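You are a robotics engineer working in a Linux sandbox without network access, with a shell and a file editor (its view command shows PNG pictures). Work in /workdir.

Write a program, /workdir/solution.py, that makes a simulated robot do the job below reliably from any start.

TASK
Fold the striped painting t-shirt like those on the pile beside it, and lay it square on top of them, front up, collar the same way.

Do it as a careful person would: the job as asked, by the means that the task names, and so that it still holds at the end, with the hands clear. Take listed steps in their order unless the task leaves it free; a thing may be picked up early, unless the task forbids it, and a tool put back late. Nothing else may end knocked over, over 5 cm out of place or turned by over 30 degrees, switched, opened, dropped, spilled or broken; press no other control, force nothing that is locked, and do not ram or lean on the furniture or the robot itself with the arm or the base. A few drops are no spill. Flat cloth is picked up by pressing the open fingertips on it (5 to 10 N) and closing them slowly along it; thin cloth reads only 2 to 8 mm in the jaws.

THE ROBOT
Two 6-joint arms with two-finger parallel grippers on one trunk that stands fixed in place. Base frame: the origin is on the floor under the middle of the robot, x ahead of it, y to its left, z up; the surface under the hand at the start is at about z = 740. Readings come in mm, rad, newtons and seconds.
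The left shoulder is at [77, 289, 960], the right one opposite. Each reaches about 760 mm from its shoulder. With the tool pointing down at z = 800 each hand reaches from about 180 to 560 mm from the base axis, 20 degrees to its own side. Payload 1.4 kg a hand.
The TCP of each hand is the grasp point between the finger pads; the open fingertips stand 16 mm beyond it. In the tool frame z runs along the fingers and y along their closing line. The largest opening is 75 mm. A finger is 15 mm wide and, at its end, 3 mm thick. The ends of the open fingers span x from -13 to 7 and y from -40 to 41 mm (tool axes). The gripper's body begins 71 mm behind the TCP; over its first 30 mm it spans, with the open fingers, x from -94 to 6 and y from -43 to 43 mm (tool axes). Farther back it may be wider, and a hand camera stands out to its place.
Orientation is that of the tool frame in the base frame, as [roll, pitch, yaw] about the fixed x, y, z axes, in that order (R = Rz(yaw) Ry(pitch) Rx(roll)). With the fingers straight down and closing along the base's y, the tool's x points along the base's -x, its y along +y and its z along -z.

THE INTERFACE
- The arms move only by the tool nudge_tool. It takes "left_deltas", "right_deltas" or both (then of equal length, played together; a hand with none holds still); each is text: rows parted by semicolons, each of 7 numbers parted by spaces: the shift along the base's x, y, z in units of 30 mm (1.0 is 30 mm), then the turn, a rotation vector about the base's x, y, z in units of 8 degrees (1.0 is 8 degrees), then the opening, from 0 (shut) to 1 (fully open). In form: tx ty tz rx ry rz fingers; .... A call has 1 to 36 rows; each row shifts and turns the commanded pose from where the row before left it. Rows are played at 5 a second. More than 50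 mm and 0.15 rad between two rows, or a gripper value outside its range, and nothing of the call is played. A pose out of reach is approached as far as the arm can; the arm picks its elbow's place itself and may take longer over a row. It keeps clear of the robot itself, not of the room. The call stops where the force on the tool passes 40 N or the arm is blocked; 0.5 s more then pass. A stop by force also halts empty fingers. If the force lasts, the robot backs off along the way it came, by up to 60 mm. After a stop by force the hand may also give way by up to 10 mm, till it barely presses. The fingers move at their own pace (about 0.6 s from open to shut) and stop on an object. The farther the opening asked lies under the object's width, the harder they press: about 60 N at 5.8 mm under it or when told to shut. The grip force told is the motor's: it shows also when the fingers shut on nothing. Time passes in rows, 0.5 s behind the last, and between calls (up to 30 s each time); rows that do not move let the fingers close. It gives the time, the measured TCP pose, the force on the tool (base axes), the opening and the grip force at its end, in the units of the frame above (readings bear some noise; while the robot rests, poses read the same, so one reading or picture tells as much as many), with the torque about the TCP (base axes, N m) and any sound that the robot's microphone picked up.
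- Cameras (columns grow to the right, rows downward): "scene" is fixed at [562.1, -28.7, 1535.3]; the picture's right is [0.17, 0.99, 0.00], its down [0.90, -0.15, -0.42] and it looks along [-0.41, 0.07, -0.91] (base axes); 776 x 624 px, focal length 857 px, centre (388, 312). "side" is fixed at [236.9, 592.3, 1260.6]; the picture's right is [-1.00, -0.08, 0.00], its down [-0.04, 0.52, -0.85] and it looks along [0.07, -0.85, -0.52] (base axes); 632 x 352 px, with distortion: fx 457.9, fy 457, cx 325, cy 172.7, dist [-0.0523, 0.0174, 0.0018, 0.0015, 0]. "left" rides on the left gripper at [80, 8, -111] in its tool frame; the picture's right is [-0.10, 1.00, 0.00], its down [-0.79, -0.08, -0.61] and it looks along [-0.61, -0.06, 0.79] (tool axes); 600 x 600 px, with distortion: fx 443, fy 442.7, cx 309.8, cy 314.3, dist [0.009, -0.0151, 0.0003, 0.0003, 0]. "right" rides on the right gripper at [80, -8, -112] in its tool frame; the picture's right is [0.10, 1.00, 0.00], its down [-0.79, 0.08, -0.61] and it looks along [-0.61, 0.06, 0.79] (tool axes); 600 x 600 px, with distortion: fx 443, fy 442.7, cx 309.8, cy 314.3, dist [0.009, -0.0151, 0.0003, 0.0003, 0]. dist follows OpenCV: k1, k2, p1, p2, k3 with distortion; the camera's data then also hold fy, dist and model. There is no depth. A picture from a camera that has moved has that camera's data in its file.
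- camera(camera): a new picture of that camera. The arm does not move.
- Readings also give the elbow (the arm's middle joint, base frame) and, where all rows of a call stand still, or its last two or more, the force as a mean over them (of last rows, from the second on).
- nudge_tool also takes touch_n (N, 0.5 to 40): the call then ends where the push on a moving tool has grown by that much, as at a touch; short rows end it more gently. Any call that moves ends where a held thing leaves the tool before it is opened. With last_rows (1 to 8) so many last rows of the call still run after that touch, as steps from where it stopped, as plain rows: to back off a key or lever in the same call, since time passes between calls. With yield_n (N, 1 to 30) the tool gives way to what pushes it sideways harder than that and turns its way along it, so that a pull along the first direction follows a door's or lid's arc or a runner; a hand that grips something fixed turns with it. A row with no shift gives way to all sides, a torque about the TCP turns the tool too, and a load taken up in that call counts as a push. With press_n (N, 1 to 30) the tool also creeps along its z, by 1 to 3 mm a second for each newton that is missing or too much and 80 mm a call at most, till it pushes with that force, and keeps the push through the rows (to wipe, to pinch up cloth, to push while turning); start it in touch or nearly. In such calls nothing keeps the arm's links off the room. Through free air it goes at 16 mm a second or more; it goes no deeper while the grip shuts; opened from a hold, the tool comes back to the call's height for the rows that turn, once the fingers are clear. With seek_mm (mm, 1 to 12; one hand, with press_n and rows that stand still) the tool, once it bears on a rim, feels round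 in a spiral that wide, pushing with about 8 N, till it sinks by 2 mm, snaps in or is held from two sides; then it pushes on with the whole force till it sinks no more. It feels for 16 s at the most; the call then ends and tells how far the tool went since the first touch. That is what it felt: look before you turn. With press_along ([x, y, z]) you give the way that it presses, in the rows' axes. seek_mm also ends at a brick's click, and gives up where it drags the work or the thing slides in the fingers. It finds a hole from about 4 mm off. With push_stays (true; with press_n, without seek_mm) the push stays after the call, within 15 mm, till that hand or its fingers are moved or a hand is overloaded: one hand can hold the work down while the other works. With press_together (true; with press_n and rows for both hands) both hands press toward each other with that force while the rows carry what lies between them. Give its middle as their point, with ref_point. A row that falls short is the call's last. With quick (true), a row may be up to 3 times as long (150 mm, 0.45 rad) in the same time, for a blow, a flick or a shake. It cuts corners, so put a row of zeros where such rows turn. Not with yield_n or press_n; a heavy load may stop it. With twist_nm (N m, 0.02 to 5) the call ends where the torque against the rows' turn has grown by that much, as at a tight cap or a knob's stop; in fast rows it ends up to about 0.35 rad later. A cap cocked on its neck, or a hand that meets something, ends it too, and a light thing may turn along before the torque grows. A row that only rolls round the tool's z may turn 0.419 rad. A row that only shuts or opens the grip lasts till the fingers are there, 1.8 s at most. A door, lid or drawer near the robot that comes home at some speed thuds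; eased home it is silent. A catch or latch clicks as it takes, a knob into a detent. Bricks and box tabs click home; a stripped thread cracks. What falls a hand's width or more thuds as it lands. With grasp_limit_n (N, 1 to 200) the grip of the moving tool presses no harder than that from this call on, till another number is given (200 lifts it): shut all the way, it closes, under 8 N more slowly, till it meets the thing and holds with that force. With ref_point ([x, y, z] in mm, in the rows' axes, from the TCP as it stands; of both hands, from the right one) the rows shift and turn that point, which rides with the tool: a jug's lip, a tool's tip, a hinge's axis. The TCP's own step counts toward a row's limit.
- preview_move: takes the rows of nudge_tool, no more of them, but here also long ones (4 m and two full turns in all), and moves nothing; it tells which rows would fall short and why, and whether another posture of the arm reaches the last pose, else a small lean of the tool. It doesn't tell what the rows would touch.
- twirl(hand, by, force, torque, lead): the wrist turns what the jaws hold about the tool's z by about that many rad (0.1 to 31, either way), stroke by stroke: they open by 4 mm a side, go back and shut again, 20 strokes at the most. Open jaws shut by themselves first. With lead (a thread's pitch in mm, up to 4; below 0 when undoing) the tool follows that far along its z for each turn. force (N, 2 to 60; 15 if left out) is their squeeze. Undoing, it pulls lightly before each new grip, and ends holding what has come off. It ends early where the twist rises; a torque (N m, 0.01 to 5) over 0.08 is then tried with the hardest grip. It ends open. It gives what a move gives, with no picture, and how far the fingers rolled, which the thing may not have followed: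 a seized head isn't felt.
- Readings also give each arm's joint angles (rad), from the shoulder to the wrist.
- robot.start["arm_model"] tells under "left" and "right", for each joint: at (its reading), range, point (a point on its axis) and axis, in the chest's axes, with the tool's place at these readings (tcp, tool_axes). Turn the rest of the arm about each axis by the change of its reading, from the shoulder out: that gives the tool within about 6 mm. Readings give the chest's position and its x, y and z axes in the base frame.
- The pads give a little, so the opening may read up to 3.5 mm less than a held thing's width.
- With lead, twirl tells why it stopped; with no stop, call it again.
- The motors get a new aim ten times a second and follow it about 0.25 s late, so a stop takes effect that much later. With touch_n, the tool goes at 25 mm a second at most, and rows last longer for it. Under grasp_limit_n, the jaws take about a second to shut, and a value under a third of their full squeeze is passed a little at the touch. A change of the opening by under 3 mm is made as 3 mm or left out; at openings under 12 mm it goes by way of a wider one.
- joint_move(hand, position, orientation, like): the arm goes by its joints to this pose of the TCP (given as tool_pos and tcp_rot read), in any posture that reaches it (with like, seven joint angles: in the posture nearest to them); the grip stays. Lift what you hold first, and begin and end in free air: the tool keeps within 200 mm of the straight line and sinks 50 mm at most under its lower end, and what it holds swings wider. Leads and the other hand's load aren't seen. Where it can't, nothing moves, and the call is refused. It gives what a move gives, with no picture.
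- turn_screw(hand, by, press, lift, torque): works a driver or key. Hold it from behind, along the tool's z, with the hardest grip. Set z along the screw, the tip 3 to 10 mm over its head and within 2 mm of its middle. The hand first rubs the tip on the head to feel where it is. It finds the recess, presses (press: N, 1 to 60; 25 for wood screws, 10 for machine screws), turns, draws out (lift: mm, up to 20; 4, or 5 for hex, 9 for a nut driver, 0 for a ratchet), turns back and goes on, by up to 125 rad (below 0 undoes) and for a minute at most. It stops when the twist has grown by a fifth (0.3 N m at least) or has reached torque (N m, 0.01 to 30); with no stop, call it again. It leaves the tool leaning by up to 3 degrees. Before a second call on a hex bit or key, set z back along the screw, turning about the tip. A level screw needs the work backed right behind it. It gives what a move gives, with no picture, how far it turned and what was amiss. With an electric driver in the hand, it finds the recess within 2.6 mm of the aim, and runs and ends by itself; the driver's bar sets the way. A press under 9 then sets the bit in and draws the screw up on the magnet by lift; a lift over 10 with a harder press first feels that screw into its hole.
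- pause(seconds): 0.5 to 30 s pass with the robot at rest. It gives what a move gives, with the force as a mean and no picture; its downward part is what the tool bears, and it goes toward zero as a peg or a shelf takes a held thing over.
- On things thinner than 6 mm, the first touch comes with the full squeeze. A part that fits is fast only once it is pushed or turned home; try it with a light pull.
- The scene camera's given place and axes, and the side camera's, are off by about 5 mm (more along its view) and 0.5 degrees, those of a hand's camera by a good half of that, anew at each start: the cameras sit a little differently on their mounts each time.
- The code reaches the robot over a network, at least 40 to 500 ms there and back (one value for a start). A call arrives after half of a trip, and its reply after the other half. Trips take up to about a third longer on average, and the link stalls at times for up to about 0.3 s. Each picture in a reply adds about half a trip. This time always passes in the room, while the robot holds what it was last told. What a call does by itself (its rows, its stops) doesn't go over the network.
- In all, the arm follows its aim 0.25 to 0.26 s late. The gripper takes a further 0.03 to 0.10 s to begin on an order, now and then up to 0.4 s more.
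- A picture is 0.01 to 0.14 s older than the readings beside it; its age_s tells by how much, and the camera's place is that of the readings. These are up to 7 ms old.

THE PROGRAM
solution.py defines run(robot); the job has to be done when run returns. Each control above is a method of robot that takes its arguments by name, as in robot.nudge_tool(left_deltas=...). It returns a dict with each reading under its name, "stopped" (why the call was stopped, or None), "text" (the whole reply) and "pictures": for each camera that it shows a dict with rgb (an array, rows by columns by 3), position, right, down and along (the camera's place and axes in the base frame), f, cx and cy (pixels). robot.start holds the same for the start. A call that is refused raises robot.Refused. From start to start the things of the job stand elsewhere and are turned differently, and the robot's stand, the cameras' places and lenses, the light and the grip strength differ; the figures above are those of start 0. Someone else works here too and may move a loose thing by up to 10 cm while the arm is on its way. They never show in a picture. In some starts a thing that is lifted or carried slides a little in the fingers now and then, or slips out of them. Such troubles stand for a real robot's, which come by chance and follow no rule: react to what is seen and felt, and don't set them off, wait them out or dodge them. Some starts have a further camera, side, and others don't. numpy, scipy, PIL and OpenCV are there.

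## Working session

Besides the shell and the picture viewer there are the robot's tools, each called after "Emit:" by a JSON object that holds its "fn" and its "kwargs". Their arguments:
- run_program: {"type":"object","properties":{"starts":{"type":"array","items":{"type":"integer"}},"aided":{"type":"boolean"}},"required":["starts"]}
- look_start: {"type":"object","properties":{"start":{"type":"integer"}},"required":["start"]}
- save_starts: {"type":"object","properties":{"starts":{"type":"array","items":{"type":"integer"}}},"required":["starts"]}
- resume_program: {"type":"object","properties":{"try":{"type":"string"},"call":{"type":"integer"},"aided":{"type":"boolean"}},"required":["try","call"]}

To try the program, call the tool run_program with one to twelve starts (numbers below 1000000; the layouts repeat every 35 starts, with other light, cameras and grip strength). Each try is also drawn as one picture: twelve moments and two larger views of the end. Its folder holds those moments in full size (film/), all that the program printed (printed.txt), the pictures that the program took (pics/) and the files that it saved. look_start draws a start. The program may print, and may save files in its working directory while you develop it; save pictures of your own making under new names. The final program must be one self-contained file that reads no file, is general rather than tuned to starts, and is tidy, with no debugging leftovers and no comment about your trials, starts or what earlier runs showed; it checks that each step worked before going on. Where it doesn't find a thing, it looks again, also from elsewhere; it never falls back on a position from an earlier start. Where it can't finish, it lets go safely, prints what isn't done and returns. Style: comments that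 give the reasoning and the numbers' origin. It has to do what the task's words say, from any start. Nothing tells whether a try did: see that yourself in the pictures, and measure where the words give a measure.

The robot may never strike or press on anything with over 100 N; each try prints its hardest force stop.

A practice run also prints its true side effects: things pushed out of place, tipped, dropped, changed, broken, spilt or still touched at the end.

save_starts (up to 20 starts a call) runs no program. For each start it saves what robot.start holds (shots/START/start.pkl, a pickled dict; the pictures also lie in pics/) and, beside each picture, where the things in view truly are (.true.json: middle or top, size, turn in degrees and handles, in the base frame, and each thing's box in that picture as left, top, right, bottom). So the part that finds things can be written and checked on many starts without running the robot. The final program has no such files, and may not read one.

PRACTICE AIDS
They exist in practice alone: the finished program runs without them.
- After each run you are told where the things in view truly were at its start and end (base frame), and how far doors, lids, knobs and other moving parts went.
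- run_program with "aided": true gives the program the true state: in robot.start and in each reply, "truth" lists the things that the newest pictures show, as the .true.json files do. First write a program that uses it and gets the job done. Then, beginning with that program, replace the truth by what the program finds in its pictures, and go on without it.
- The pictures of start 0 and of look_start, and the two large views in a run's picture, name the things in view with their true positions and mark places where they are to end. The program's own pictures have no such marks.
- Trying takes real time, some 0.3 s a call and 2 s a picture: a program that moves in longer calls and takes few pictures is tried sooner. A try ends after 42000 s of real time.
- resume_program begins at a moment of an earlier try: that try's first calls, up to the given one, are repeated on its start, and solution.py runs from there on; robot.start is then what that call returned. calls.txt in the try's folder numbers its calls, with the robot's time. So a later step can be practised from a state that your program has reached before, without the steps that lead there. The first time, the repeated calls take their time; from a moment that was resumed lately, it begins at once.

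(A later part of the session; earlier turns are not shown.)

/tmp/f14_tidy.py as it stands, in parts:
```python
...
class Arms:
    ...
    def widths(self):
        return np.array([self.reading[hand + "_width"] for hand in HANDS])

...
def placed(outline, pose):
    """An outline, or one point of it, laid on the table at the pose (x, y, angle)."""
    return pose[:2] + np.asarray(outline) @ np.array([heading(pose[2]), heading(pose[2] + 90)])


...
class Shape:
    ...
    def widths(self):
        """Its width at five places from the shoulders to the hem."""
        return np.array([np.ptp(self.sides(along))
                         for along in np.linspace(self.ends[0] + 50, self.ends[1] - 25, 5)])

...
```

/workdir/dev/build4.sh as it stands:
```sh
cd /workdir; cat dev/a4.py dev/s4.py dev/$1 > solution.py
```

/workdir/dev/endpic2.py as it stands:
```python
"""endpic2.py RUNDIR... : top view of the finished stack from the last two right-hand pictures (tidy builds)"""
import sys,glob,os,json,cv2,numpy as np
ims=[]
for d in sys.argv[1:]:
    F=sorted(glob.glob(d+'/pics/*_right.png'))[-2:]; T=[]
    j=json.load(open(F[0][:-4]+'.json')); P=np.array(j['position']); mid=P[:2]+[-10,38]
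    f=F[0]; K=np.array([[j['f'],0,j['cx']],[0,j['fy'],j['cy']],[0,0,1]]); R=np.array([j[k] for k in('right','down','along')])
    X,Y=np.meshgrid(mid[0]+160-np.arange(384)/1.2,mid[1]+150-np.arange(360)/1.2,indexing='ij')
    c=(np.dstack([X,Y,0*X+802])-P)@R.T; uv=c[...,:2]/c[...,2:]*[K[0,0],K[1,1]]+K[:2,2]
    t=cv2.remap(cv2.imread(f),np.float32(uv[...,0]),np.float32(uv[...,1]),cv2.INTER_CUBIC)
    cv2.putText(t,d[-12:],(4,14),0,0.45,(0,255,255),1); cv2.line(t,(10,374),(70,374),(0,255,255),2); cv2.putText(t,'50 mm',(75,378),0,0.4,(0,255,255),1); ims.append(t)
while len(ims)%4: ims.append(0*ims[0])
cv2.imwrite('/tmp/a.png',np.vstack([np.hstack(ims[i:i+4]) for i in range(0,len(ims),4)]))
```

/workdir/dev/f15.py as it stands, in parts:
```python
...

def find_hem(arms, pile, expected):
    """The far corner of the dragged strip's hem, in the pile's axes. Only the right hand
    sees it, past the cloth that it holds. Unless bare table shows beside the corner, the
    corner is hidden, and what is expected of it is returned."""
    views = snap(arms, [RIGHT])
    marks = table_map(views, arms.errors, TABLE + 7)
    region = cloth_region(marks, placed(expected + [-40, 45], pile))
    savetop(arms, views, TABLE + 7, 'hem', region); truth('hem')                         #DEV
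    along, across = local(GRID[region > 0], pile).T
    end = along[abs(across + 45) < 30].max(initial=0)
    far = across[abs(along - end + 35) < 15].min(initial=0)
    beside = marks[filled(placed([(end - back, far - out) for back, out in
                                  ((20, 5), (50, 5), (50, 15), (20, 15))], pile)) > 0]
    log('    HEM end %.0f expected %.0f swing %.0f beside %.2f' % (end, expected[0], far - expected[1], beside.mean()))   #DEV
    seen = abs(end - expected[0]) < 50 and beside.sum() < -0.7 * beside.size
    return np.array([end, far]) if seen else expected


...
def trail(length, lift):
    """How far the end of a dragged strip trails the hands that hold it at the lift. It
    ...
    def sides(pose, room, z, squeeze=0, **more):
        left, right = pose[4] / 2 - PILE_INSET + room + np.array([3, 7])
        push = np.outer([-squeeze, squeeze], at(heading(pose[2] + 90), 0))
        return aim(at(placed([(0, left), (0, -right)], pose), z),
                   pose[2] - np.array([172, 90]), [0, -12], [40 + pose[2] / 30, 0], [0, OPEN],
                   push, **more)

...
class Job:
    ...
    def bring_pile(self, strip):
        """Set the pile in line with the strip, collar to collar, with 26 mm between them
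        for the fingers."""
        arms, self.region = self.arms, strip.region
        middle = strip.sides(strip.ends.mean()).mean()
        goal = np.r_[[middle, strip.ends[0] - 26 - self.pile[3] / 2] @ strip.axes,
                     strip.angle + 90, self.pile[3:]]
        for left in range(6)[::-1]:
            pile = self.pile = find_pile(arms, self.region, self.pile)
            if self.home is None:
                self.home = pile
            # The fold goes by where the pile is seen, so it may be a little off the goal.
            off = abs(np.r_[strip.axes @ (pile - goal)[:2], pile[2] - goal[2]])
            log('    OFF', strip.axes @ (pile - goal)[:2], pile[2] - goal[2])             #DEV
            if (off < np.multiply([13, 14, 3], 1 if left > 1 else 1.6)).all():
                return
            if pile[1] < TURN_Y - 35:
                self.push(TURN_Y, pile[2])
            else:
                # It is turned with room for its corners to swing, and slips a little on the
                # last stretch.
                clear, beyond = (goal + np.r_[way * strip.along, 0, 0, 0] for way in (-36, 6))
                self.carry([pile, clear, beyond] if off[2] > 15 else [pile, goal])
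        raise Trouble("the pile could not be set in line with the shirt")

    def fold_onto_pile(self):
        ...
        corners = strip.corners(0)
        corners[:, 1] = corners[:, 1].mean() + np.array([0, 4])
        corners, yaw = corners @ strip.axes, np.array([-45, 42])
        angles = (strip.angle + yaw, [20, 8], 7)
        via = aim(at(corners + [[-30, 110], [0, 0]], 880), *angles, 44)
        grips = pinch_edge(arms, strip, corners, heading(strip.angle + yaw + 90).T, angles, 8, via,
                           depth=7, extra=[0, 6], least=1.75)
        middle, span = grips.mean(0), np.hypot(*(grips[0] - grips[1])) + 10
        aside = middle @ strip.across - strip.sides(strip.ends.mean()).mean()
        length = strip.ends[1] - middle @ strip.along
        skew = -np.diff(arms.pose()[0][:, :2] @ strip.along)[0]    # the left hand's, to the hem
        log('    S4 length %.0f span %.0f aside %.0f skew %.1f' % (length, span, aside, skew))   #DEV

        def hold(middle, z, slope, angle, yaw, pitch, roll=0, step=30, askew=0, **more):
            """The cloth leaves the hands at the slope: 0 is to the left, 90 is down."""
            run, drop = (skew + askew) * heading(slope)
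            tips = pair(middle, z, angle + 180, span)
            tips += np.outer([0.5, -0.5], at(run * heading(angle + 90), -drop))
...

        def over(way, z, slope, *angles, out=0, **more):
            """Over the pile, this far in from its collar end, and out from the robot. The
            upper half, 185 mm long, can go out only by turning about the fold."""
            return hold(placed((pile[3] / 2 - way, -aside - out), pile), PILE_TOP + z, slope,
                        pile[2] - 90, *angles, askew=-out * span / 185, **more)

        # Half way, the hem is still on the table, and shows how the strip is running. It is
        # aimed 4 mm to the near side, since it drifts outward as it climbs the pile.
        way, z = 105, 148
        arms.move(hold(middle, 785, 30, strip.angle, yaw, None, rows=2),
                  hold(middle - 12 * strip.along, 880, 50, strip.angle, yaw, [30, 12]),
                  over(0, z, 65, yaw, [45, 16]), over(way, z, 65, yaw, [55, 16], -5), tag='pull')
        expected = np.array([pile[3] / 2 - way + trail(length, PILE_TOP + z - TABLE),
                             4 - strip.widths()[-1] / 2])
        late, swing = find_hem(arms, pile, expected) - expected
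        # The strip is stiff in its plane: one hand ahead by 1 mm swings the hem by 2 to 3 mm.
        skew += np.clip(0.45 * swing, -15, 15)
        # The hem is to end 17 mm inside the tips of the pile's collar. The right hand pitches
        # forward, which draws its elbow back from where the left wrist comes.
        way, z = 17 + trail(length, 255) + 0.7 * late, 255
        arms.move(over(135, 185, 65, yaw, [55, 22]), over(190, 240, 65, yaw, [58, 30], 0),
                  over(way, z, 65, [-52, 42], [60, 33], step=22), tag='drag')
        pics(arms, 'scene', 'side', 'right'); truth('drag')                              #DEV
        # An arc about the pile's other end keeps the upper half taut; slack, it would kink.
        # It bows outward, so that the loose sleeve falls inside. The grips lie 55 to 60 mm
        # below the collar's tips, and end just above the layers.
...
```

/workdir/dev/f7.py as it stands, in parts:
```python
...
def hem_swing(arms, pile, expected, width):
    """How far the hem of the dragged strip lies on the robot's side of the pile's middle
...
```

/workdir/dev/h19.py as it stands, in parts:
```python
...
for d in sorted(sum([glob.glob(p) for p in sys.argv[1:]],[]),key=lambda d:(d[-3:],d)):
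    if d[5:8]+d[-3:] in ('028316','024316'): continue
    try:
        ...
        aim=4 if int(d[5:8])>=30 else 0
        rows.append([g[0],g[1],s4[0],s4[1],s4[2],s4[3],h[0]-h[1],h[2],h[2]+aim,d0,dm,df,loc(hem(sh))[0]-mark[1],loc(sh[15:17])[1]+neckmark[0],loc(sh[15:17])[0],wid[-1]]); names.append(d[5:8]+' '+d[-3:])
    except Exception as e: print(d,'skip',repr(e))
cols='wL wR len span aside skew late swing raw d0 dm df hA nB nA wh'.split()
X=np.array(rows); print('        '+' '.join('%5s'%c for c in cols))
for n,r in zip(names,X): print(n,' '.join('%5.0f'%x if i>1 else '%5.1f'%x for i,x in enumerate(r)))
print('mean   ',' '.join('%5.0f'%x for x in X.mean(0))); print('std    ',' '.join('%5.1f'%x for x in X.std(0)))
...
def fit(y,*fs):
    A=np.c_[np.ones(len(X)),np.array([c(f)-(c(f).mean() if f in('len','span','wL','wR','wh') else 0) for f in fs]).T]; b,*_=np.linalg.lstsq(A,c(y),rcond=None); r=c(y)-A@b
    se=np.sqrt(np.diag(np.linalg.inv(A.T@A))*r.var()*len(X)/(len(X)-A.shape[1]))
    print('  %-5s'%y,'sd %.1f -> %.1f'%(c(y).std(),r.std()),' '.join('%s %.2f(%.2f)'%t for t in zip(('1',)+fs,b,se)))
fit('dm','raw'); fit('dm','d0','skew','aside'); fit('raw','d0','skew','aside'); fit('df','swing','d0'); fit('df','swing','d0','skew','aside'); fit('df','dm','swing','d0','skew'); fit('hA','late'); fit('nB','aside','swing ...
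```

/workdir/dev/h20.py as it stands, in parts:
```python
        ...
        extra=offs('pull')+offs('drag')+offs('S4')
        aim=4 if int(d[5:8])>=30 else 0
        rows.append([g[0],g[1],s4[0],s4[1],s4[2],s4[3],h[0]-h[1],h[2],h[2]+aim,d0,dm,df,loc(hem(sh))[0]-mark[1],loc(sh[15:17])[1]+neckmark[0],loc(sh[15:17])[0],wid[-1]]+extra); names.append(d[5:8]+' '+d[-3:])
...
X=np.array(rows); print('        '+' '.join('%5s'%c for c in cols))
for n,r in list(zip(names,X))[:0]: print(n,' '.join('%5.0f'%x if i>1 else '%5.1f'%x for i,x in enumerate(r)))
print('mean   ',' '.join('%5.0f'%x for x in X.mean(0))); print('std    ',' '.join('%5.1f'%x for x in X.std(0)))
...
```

```bash
cd /workdir && grep -n "trail(length" dev/f7.py dev/f8.py dev/f9.py | cut -c1-200; python3 - <<'E'
s=open('/workdir/dev/h19.py').read()
s=s.replace("wid[-1]]); names","wid[-1],h[0]-335,loc(sh[:2])[0],sm[17]-922,loc(sm[15:17])[0],loc(hem(sm))[0]-mark[1]-335,g[4],g[5],g[2],g[3]]); names").replace("nA wh'.split()","nA wh end cA nz nm hm lRx lRy lLx lLy'.split()")
s=s.replace("('028316','024316')","('028316','024316','022233')")
s=s[:s.index("fit('dm','raw')")]+"""
for y in ('hA','nA','cA'): fit(y,'end','len'); fit(y,'hm','end','len'); fit(y,'end','len','wL','wR'); fit(y,'late','nz','nm')
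fit('hm','end'); fit('end','len','wL','wR'); fit('end','nz','nm')
"""
s=s.replace("for n,r in zip(names,X): print","for n,r in list(zip(names,X))[:0]: print")
open('/workdir/dev/h21.py','w').write(s)
E
python3 dev/h21.py 'runs/023_*' 'runs/028_*' 'runs/030_*' 'runs/022_*' 'runs/024_*'
```

```text
dev/f7.py:248:def trail(length, lift):
dev/f7.py:491:        swing = hem_swing(arms, pile, pile[3] / 2 - 105 + trail(length, 190), strip.widths()[-1])
dev/f7.py:495:                  over(17 + trail(length, 255), 255, 65, yaw, [55, 16], step=22), tag='drag')
dev/f8.py:249:def trail(length, lift):
dev/f8.py:502:        expected = np.array([pile[3] / 2 - 105 + trail(length, 190), -strip.widths()[-1] / 2])
dev/f8.py:506:                  over(17 + trail(length, 255) + 0.7 * late, 255, 65, yaw, [55, 16], step=22), tag='drag')
dev/f9.py:252:def trail(length, lift):
dev/f9.py:509:        expected = np.array([pile[3] / 2 - 105 + trail(length, 190), -strip.widths()[-1] / 2])
dev/f9.py:513:                  over(17 + trail(length, 255) + 0.7 * late, 255, 65, yaw, [55, 16], step=22), tag='drag')
           wL    wR   len  span aside  skew  late swing   raw    d0    dm    df    hA    nB    nA    wh   end    cA    nz    nm    hm   lRx   lRy   lLx   lLy
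mean        4     3   395   142    -1    -5     4     4     5   -16     8    -8    99    -2   106   174    -1    -1     2   -16    -8    -6     9     4     5
std       1.0   0.8   4.9   6.3   3.1   4.7   7.4  10.3   9.8  17.2   9.7  11.1  11.1   6.6   9.3   6.0   6.8   6.8   5.9   4.5   5.4   1.7   2.4   2.0   1.5
  hA    sd 11.1 -> 9.6 1 98.45(1.32) end -0.79(0.20) len 0.71(0.28)
  hA    sd 11.1 -> 9.1 1 105.08(2.81) hm 0.90(0.34) end -1.07(0.22) len 0.21(0.33)
  hA    sd 11.1 -> 9.6 1 98.43(1.34) end -0.81(0.22) len 0.67(0.30) wL 0.15(1.39) wR -1.15(1.94)
  hA    sd 11.1 -> 9.5 1 106.90(5.33) late -0.71(0.18) nz -0.31(0.24) nm 0.26(0.31)
  nA    sd 9.3 -> 8.7 1 105.62(1.20) end -0.50(0.18) len 0.07(0.26)
  nA    sd 9.3 -> 8.5 1 101.86(2.65) hm -0.51(0.32) end -0.34(0.21) len 0.36(0.31)
  nA    sd 9.3 -> 8.7 1 105.59(1.21) end -0.53(0.19) len 0.06(0.27) wL -1.06(1.26) wR 0.30(1.75)
  nA    sd 9.3 -> 8.9 1 108.54(5.01) late -0.36(0.17) nz 0.16(0.22) nm 0.08(0.29)
  cA    sd 6.8 -> 5.4 1 -1.45(0.74) end -0.63(0.11) len 0.19(0.16)
  cA    sd 6.8 -> 5.4 1 -1.92(1.67) hm -0.06(0.20) end -0.61(0.13) len 0.22(0.20)
  cA    sd 6.8 -> 5.4 1 -1.46(0.75) end -0.65(0.12) len 0.16(0.17) wL -0.15(0.78) wR -0.56(1.08)
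  cA    sd 6.8 -> 5.8 1 -0.27(3.27) late -0.47(0.11) nz 0.05(0.15) nm -0.08(0.19)
  hm    sd 5.4 -> 4.5 1 -7.29(0.61) end 0.44(0.09)
  end   sd 6.8 -> 6.2 1 -0.77(0.85) len 0.33(0.18) wL -1.40(0.87) wR -1.32(1.23)
  end   sd 6.8 -> 6.4 1 5.97(3.59) nz -0.39(0.16) nm 0.38(0.21)
```

```bash
cd /workdir && python3 - <<'E'
s=open('dev/f15.py').read()
def rep(a,b):
    global s
    assert s.count(a)==1,(s.count(a),a)
    s=s.replace(a,b)
rep('''def find_hem(arms, pile, expected):
    """The far corner of the dragged strip's hem, in the pile's axes. Only the right hand
    sees it, past the cloth that it holds. Unless bare table shows beside the corner, the
    corner is hidden, and what is expected of it is returned."""''','''def hem_swing(arms, pile, expected):
    """How much nearer the far corner of the dragged strip's hem lies than expected (in the
    pile's axes). Only the right hand sees it, past the cloth that it holds. Unless bare table
    shows beside the corner, the corner is hidden, and no swing is told."""''')
rep("    return np.array([end, far]) if seen else expected","    return far - expected[1] if seen else 0")
rep("[13, 14, 3]","[13, 14, 5]")
rep('''        aside = middle @ strip.across - strip.sides(strip.ends.mean()).mean()
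''','''        aside = middle @ strip.across - strip.sides(strip.ends.mean()).mean()           #DEV
''')
rep("placed((pile[3] / 2 - way, -aside - out), pile)","placed((pile[3] / 2 - way, 2 - out), pile)")
rep('''It is
        # aimed 4 mm to the near side, since it drifts outward as it climbs the pile.''','''It is
        # aimed 7 mm to the near side, since it drifts outward in the rest of the drag.''')
rep("4 - strip.widths()[-1] / 2])","7 - strip.widths()[-1] / 2])")
rep('''        late, swing = find_hem(arms, pile, expected) - expected
''','')
rep("skew += np.clip(0.45 * swing, -15, 15)","skew += np.clip(0.5 * hem_swing(arms, pile, expected), -15, 15)")
rep("to end 17 mm inside","to end 21 mm inside")
rep("17 + trail(length, 255) + 0.7 * late, 255","21 + trail(length, 255), 255")
open('dev/f16.py','w').write(s)
for f in ('h19','h20','h21'):
    t=open('dev/%s.py'%f).read().replace("aim=4 if int(d[5:8])>=30 else 0","aim=7 if int(d[5:8])>=31 else 4 if int(d[5:8])>=30 else 0"); open('dev/%s.py'%f,'w').write(t)
E
bash dev/build4.sh f16.py; python3 dev/dry3.py 2,22,9 '!!|FAILED|TROUBLE' 2>/dev/null | tail
```

```text
2 time 220 cpu 7.1
22 time 217 cpu 7.1
9 time 234 cpu 7.1
```

Emit:
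{"fn": "run_program", "kwargs": {"starts": [184,229,237,323,287,316,501,502,503,504,505,506], "aided": true}}

```text
start 184: the program ran to its end; ended at 226 s after 152 calls; force stops 0; side effects: none; picture: runs/031_start184/film.png
truly, at the start (base frame, mm): striped t-shirt middle [528.0, 93.0, 742.0], its own corners (two of the hem, then the upper outer ends) [[302.0, 267.0, 742.0], [291.0, -66.0, 742.0], [635.0, -163.0, 743.0], [651.0, 342.0, 743.0]], the middle of its top edge [731.0, 87.0, 742.0], 100% lying open; folded striped t-shirt middle [430.0, -325.0, 771.0], turned -89.0 degrees; folded striped t-shirt middle [440.0, -320.0, 750.0], turned -91.0 degrees
truly, at the end (base frame, mm): striped t-shirt middle [428.0, -324.0, 794.0], its own corners (two of the hem, then the upper outer ends) [[523.0, -273.0, 792.0], [521.0, -344.0, 790.0], [466.0, -270.0, 800.0], [469.0, -332.0, 789.0]], the middle of its top edge [537.0, -332.0, 783.0], 28% lying open; folded striped t-shirt middle [433.0, -326.0, 771.0], turned -90.0 degrees; folded striped t-shirt middle [443.0, -329.0, 750.0], turned -91.0 degrees

start 229: the program ran to its end; ended at 226 s after 141 calls; force stops 0; side effects: none; picture: runs/031_start229/film.png
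truly, at the start (base frame, mm): striped t-shirt middle [485.0, -28.0, 742.0], its own corners (two of the hem, then the upper outer ends) [[293.0, 182.0, 742.0], [224.0, -143.0, 742.0], [545.0, -299.0, 743.0], [649.0, 195.0, 743.0]], the middle of its top edge [684.0, -70.0, 742.0], 100% lying open; folded striped t-shirt middle [380.0, -475.0, 771.0], turned -89.0 degrees; folded striped t-shirt middle [390.0, -471.0, 750.0], turned -91.0 degrees
truly, at the end (base frame, mm): striped t-shirt middle [383.0, -480.0, 795.0], its own corners (two of the hem, then the upper outer ends) [[489.0, -458.0, 792.0], [488.0, -491.0, 788.0], [381.0, -474.0, 793.0], [392.0, -382.0, 765.0]], the middle of its top edge [482.0, -477.0, 798.0], 28% lying open; folded striped t-shirt middle [384.0, -478.0, 771.0], turned -90.0 degrees; folded striped t-shirt middle [397.0, -482.0, 750.0], turned -91.0 degrees

start 237: the program ran to its end; ended at 231 s after 159 calls; force stops 0; side effects: none; picture: runs/031_start237/film.png
truly, at the start (base frame, mm): striped t-shirt middle [462.0, 12.0, 742.0], its own corners (two of the hem, then the upper outer ends) [[230.0, 177.0, 742.0], [231.0, -156.0, 742.0], [578.0, -240.0, 743.0], [576.0, 265.0, 743.0]], the middle of its top edge [665.0, 13.0, 742.0], 100% lying open; folded striped t-shirt middle [330.0, -425.0, 771.0], turned -89.0 degrees; folded striped t-shirt middle [340.0, -421.0, 750.0], turned -91.0 degrees
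truly, at the end (base frame, mm): striped t-shirt middle [339.0, -431.0, 794.0], its own corners (two of the hem, then the upper outer ends) [[429.0, -415.0, 792.0], [431.0, -472.0, 788.0], [364.0, -382.0, 801.0], [386.0, -377.0, 791.0]], the middle of its top edge [450.0, -420.0, 790.0], 28% lying open; folded striped t-shirt middle [344.0, -426.0, 771.0], turned -92.0 degrees; folded striped t-shirt middle [359.0, -431.0, 750.0], turned -92.0 degrees

start 323: the program ran to its end; ended at 264 s after 160 calls; force stops 0; side effects: none; picture: runs/031_start323/film.png
truly, at the start (base frame, mm): striped t-shirt middle [457.0, 64.0, 742.0], its own corners (two of the hem, then the upper outer ends) [[220.0, 223.0, 742.0], [232.0, -110.0, 742.0], [581.0, -184.0, 743.0], [563.0, 321.0, 743.0]], the middle of its top edge [660.0, 72.0, 742.0], 100% lying open; folded striped t-shirt middle [330.0, -425.0, 771.0], turned -89.0 degrees; folded striped t-shirt middle [340.0, -421.0, 750.0], turned -91.0 degrees
truly, at the end (base frame, mm): striped t-shirt middle [336.0, -426.0, 794.0], its own corners (two of the hem, then the upper outer ends) [[423.0, -386.0, 792.0], [417.0, -448.0, 788.0], [362.0, -372.0, 812.0], [387.0, -363.0, 791.0]], the middle of its top edge [454.0, -425.0, 782.0], 29% lying open; folded striped t-shirt middle [339.0, -423.0, 771.0], turned -90.0 degrees; folded striped t-shirt middle [351.0, -428.0, 750.0], turned -91.0 degrees

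start 287: the program ran to its end; ended at 302 s after 181 calls; force stops 0; side effects: none; picture: runs/031_start287/film.png
truly, at the start (base frame, mm): striped t-shirt middle [446.0, 98.0, 742.0], its own corners (two of the hem, then the upper outer ends) [[186.0, 215.0, 742.0], [252.0, -111.0, 742.0], [609.0, -126.0, 743.0], [508.0, 368.0, 743.0]], the middle of its top edge [645.0, 139.0, 742.0], 100% lying open; folded striped t-shirt middle [330.0, -375.0, 771.0], turned -89.0 degrees; folded striped t-shirt middle [340.0, -371.0, 750.0], turned -91.0 degrees
truly, at the end (base frame, mm): striped t-shirt middle [323.0, -366.0, 794.0], its own corners (two of the hem, then the upper outer ends) [[410.0, -338.0, 798.0], [412.0, -378.0, 790.0], [368.0, -337.0, 804.0], [354.0, -358.0, 786.0]], the middle of its top edge [428.0, -368.0, 787.0], 29% lying open; folded striped t-shirt middle [319.0, -375.0, 771.0], turned -88.0 degrees; folded striped t-shirt middle [331.0, -377.0, 750.0], turned -91.0 degrees

start 316: the program ran to its end; ended at 225 s after 146 calls; force stops 0; side effects: none; picture: runs/031_start316/film.png
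truly, at the start (base frame, mm): striped t-shirt middle [411.0, -8.0, 742.0], its own corners (two of the hem, then the upper outer ends) [[177.0, 155.0, 742.0], [183.0, -178.0, 742.0], [530.0, -258.0, 743.0], [522.0, 246.0, 743.0]], the middle of its top edge [614.0, -4.0, 742.0], 100% lying open; folded striped t-shirt middle [330.0, -425.0, 771.0], turned -89.0 degrees; folded striped t-shirt middle [340.0, -421.0, 750.0], turned -91.0 degrees
truly, at the end (base frame, mm): striped t-shirt middle [340.0, -429.0, 794.0], its own corners (two of the hem, then the upper outer ends) [[442.0, -406.0, 798.0], [435.0, -435.0, 790.0], [371.0, -371.0, 802.0], [377.0, -387.0, 793.0]], the middle of its top edge [441.0, -422.0, 800.0], 26% lying open; folded striped t-shirt middle [334.0, -423.0, 771.0], turned -91.0 degrees; folded striped t-shirt middle [346.0, -428.0, 750.0], turned -91.0 degrees

start 501: the program ran to its end; ended at 274 s after 162 calls; force stops 0; side effects: none; picture: runs/031_start501/film.png
truly, at the start (base frame, mm): striped t-shirt middle [466.0, 78.0, 742.0], its own corners (two of the hem, then the upper outer ends) [[227.0, 234.0, 742.0], [243.0, -99.0, 742.0], [593.0, -168.0, 743.0], [569.0, 336.0, 743.0]], the middle of its top edge [669.0, 88.0, 742.0], 100% lying open; folded striped t-shirt middle [330.0, -375.0, 771.0], turned -89.0 degrees; folded striped t-shirt middle [340.0, -371.0, 750.0], turned -91.0 degrees
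truly, at the end (base frame, mm): striped t-shirt middle [334.0, -375.0, 794.0], its own corners (two of the hem, then the upper outer ends) [[418.0, -354.0, 798.0], [418.0, -393.0, 789.0], [364.0, -315.0, 807.0], [392.0, -317.0, 795.0]], the middle of its top edge [448.0, -373.0, 783.0], 28% lying open; folded striped t-shirt middle [345.0, -372.0, 771.0], turned -91.0 degrees; folded striped t-shirt middle [360.0, -371.0, 750.0], turned -89.0 degrees

start 502: the program ran to its end; ended at 259 s after 157 calls; force stops 0; side effects: none; picture: runs/031_start502/film.png
truly, at the start (base frame, mm): striped t-shirt middle [462.0, 99.0, 742.0], its own corners (two of the hem, then the upper outer ends) [[251.0, 291.0, 742.0], [213.0, -40.0, 742.0], [548.0, -164.0, 743.0], [605.0, 337.0, 743.0]], the middle of its top edge [664.0, 77.0, 742.0], 100% lying open; folded striped t-shirt middle [330.0, -375.0, 771.0], turned -89.0 degrees; folded striped t-shirt middle [340.0, -371.0, 750.0], turned -91.0 degrees
truly, at the end (base frame, mm): striped t-shirt middle [331.0, -383.0, 795.0], its own corners (two of the hem, then the upper outer ends) [[416.0, -351.0, 792.0], [417.0, -399.0, 790.0], [323.0, -356.0, 805.0], [390.0, -353.0, 791.0]], the middle of its top edge [445.0, -380.0, 786.0], 28% lying open; folded striped t-shirt middle [343.0, -378.0, 771.0], turned -90.0 degrees; folded striped t-shirt middle [354.0, -382.0, 750.0], turned -92.0 degrees

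start 503: the program ran to its end; ended at 240 s after 161 calls; force stops 0; side effects: none; picture: runs/031_start503/film.png
truly, at the start (base frame, mm): striped t-shirt middle [474.0, 16.0, 742.0], its own corners (two of the hem, then the upper outer ends) [[211.0, 127.0, 742.0], [285.0, -197.0, 742.0], [642.0, -204.0, 743.0], [530.0, 288.0, 743.0]], the middle of its top edge [672.0, 61.0, 742.0], 100% lying open; folded striped t-shirt middle [330.0, -425.0, 771.0], turned -89.0 degrees; folded striped t-shirt middle [340.0, -421.0, 750.0], turned -91.0 degrees
truly, at the end (base frame, mm): striped t-shirt middle [342.0, -431.0, 794.0], its own corners (two of the hem, then the upper outer ends) [[430.0, -418.0, 791.0], [437.0, -452.0, 789.0], [371.0, -390.0, 812.0], [399.0, -395.0, 791.0]], the middle of its top edge [448.0, -442.0, 783.0], 29% lying open; folded striped t-shirt middle [338.0, -427.0, 771.0], turned -91.0 degrees; folded striped t-shirt middle [347.0, -431.0, 750.0], turned -91.0 degrees

start 504: the program ran to its end; ended at 232 s after 155 calls; force stops 0; side effects: none; picture: runs/031_start504/film.png
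truly, at the start (base frame, mm): striped t-shirt middle [487.0, 74.0, 742.0], its own corners (two of the hem, then the upper outer ends) [[284.0, 275.0, 742.0], [232.0, -54.0, 742.0], [561.0, -193.0, 743.0], [638.0, 305.0, 741.0]], the middle of its top edge [687.0, 43.0, 742.0], 100% lying open; folded striped t-shirt middle [380.0, -375.0, 771.0], turned -89.0 degrees; folded striped t-shirt middle [390.0, -370.0, 750.0], turned -91.0 degrees
truly, at the end (base frame, mm): striped t-shirt middle [373.0, -373.0, 795.0], its own corners (two of the hem, then the upper outer ends) [[457.0, -344.0, 792.0], [457.0, -389.0, 789.0], [374.0, -347.0, 812.0], [428.0, -343.0, 793.0]], the middle of its top edge [487.0, -375.0, 783.0], 29% lying open; folded striped t-shirt middle [385.0, -375.0, 771.0], turned -90.0 degrees; folded striped t-shirt middle [398.0, -378.0, 750.0], turned -92.0 degrees

start 505: the program ran to its end; ended at 254 s after 162 calls; force stops 0; side effects: none; picture: runs/031_start505/film.png
truly, at the start (base frame, mm): striped t-shirt middle [466.0, 8.0, 742.0], its own corners (two of the hem, then the upper outer ends) [[189.0, 79.0, 742.0], [310.0, -231.0, 742.0], [664.0, -185.0, 743.0], [481.0, 285.0, 743.0]], the middle of its top edge [655.0, 82.0, 742.0], 100% lying open; folded striped t-shirt middle [330.0, -475.0, 771.0], turned -89.0 degrees; folded striped t-shirt middle [340.0, -471.0, 750.0], turned -91.0 degrees
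truly, at the end (base frame, mm): striped t-shirt middle [344.0, -479.0, 795.0], its own corners (two of the hem, then the upper outer ends) [[441.0, -436.0, 793.0], [441.0, -509.0, 795.0], [360.0, -437.0, 810.0], [395.0, -447.0, 789.0]], the middle of its top edge [372.0, -489.0, 818.0], 28% lying open; folded striped t-shirt middle [335.0, -477.0, 771.0], turned -90.0 degrees; folded striped t-shirt middle [348.0, -481.0, 750.0], turned -92.0 degrees

start 506: the program ran to its end; ended at 220 s after 146 calls; force stops 0; side effects: none; picture: runs/031_start506/film.png
truly, at the start (base frame, mm): striped t-shirt middle [441.0, 10.0, 742.0], its own corners (two of the hem, then the upper outer ends) [[240.0, 213.0, 742.0], [185.0, -116.0, 742.0], [512.0, -258.0, 743.0], [596.0, 240.0, 743.0]], the middle of its top edge [641.0, -24.0, 742.0], 100% lying open; folded striped t-shirt middle [330.0, -475.0, 771.0], turned -89.0 degrees; folded striped t-shirt middle [340.0, -471.0, 750.0], turned -91.0 degrees
truly, at the end (base frame, mm): striped t-shirt middle [336.0, -477.0, 794.0], its own corners (two of the hem, then the upper outer ends) [[449.0, -435.0, 794.0], [444.0, -494.0, 788.0], [334.0, -467.0, 788.0], [358.0, -427.0, 800.0]], the middle of its top edge [433.0, -474.0, 787.0], 29% lying open; folded striped t-shirt middle [352.0, -473.0, 771.0], turned -91.0 degrees; folded striped t-shirt middle [365.0, -478.0, 750.0], turned -91.0 degrees
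```

```bash
cd /workdir; python3 dev/h18.py 'runs/031_*' | head -15; python3 dev/h19.py 'runs/031_*' | head -15; for d in runs/031_*; do echo -n "$d "; grep '  OFF' $d/log.txt | sed -n '3,9p' | sed 's/    OFF//' | awk '{gsub(/[][]/," "); printf "(%d %d %.0f) ", $1,$2,$3}'; grep -c 'to clamp slack' $d/log.txt; done; grep -E 'leant|TROUBLE' runs/031_*/log.txt | cut -c1-250; python3 dev/endpic2.py runs/031_*
```

```text
           wL    wR   len  span aside  skew  late swing    oX    oY    oA  pitR pileX seenA seenB seenR   wid    cA    cB    nA    nB    hA    hB  back right front  left
031 184   3.3   3.1   398   137     2    -9    10     9    -4    13     4    23   451    -2    -4     2   178    -5     2   103    -4    88    20     2    -4     5     6
031 229   2.2   2.6   386   144    -3    -6    16    -8     3    -7     3    22   446    -2    -6     2   170    -1    -1    97     3   104     7     6    -4    -2    16
031 237   2.9   2.2   400   143    -1    -7    14    -9     0    -8     2    15   424    -5    -3     1   178    -7    -4    35    -3    86   -13     7    -9   -18     2
031 287   3.8   2.7   393   153    -2     1     3     5    -5    -2     2    14   417     1    -5     2   180     4     9   109     7    92    17     6    -2     1    19
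031 316   3.0   3.0   387   147   -10    -4    11   -14    -5     3     3    21   438    -3    -4     2   166     6    -5   106     7   104     8     6    -6     8     6
031 323   4.2   2.8   396   147    -1    -5     0     7    -5    -0     1    16   430     1    -4     2   180    -3    -3   115    -1    81     7     6   -11     8     5
031 501   3.0   2.5   402   142    -0    -5    -1    -0    -2    -3     3    18   431    -3    -4     2   174   -10    -2   103     2    74     2    -1    -6     3     0
031 502   3.5   2.1   398   140     1    -3    -1   -13     4   -10     4    17   423    -1    -7     2   174   -11    -4   102    -1    74     4    -1    -9    -1     2
031 503   6.1   4.5   388   151    -3    -0    10    -8    -1    -1     2    22   435    -1    -4     2   176     5    -3   110   -11    96    -4     6   -11    14     8
031 504   3.4   2.0   403   138     2    -6    -3    -5     1     7     3    17   421     2    -6     2   176   -11     2   102     1    72     9    -0    -3     4    10
031 505   3.2   3.0   392   143     3    -7     3     0    -0   -12     2    17   426     1    -5     2   183     9    -3    33   -14   106     6     7    -7    -5     5
031 506   2.0   2.2   400   139     2   -15    17    -1     4    -6     4    22   442    -3    -7     2   174   -16    -3    80    -0    94    11    -2    -7    -9    10
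mean        3     3   395   144    -1    -5     7    -3    -1    -2     3    19   432    -1    -5     2   176    -3    -1    91    -1    89     6     4    -7     1     8
std       1.0   0.6   5.7   4.8   3.4   3.9   6.9   7.3   3.3   6.9   0.9   2.9  10.2   2.1   1.4   0.2   4.5   7.6   3.8  26.8   5.9  11.7   8.3   3.5   2.7   8.1   5.3
           wL    wR   len  span aside  skew  late swing   raw    d0    dm    df    hA    nB    nA    wh
031 184   3.3   3.1   398   137     2    -9    10     9    16   -42    17     6    95    -5   105   184
031 229   2.2   2.6   386   144    -3    -6    16    -8    -1   -28     3    -7   109    -3    99   173
031 237   2.9   2.2   400   143    -1    -7    14    -9    -2   -20    -0   -22    96    -7    40   171
031 287   3.8   2.7   393   153    -2     1     3     5    12   -22    15     3   101     6   109   174
031 316   3.0   3.0   387   147   -10    -4    11   -14    -7   -25    -8   -22   115     4   110   169
031 323   4.2   2.8   396   147    -1    -5     0     7    14    -9    16    -4    93     1   114   180
031 501   3.0   2.5   402   142    -0    -5    -1    -0     7   -28     5   -28    87     3   106   168
031 502   3.5   2.1   398   140     1    -3    -1   -13    -6   -35    -3    -2    89     4   104   171
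031 503   6.1   4.5   388   151    -3    -0    10    -8    -1   -25     5    -6    99    -5   110   172
031 504   3.4   2.0   403   138     2    -6    -3    -5     2   -24     5    -5    89     3   100   168
031 505   3.2   3.0   392   143     3    -7     3     0     7   -24    13   -11   112    -9    31   180
031 506   2.0   2.2   400   139     2   -15    17    -1     6   -33     3   -10   114    -2    83   174
mean        3     3   395   144    -1    -5     7    -3     4   -26     6    -9   100    -1    93   174
std       1.0   0.6   5.7   4.8   3.4   3.9   6.9   7.3   7.3   7.7   7.7  10.0   9.7   4.7  26.5   4.9
runs/031_start184 (-3 13 4) 2
runs/031_start229 (3 -7 3) 2
runs/031_start237 (0 -7 2) 2
runs/031_start287 (-2 -18 3) (-5 -2 2) 3
runs/031_start316 (-5 2 3) 2
runs/031_start323 (-5 0 1) 2
runs/031_start501 (-1 -3 3) 4
runs/031_start502 (3 -10 4) 2
runs/031_start503 (-1 -1 2) 2
runs/031_start504 (1 6 3) 2
runs/031_start505 (0 -11 2) 2
runs/031_start506 (3 -5 4) 2
runs/031_start505/log.txt:[hover] rows 18 t=49.8 real 12  ['the right forearm leant on something, up to 7 N']
```

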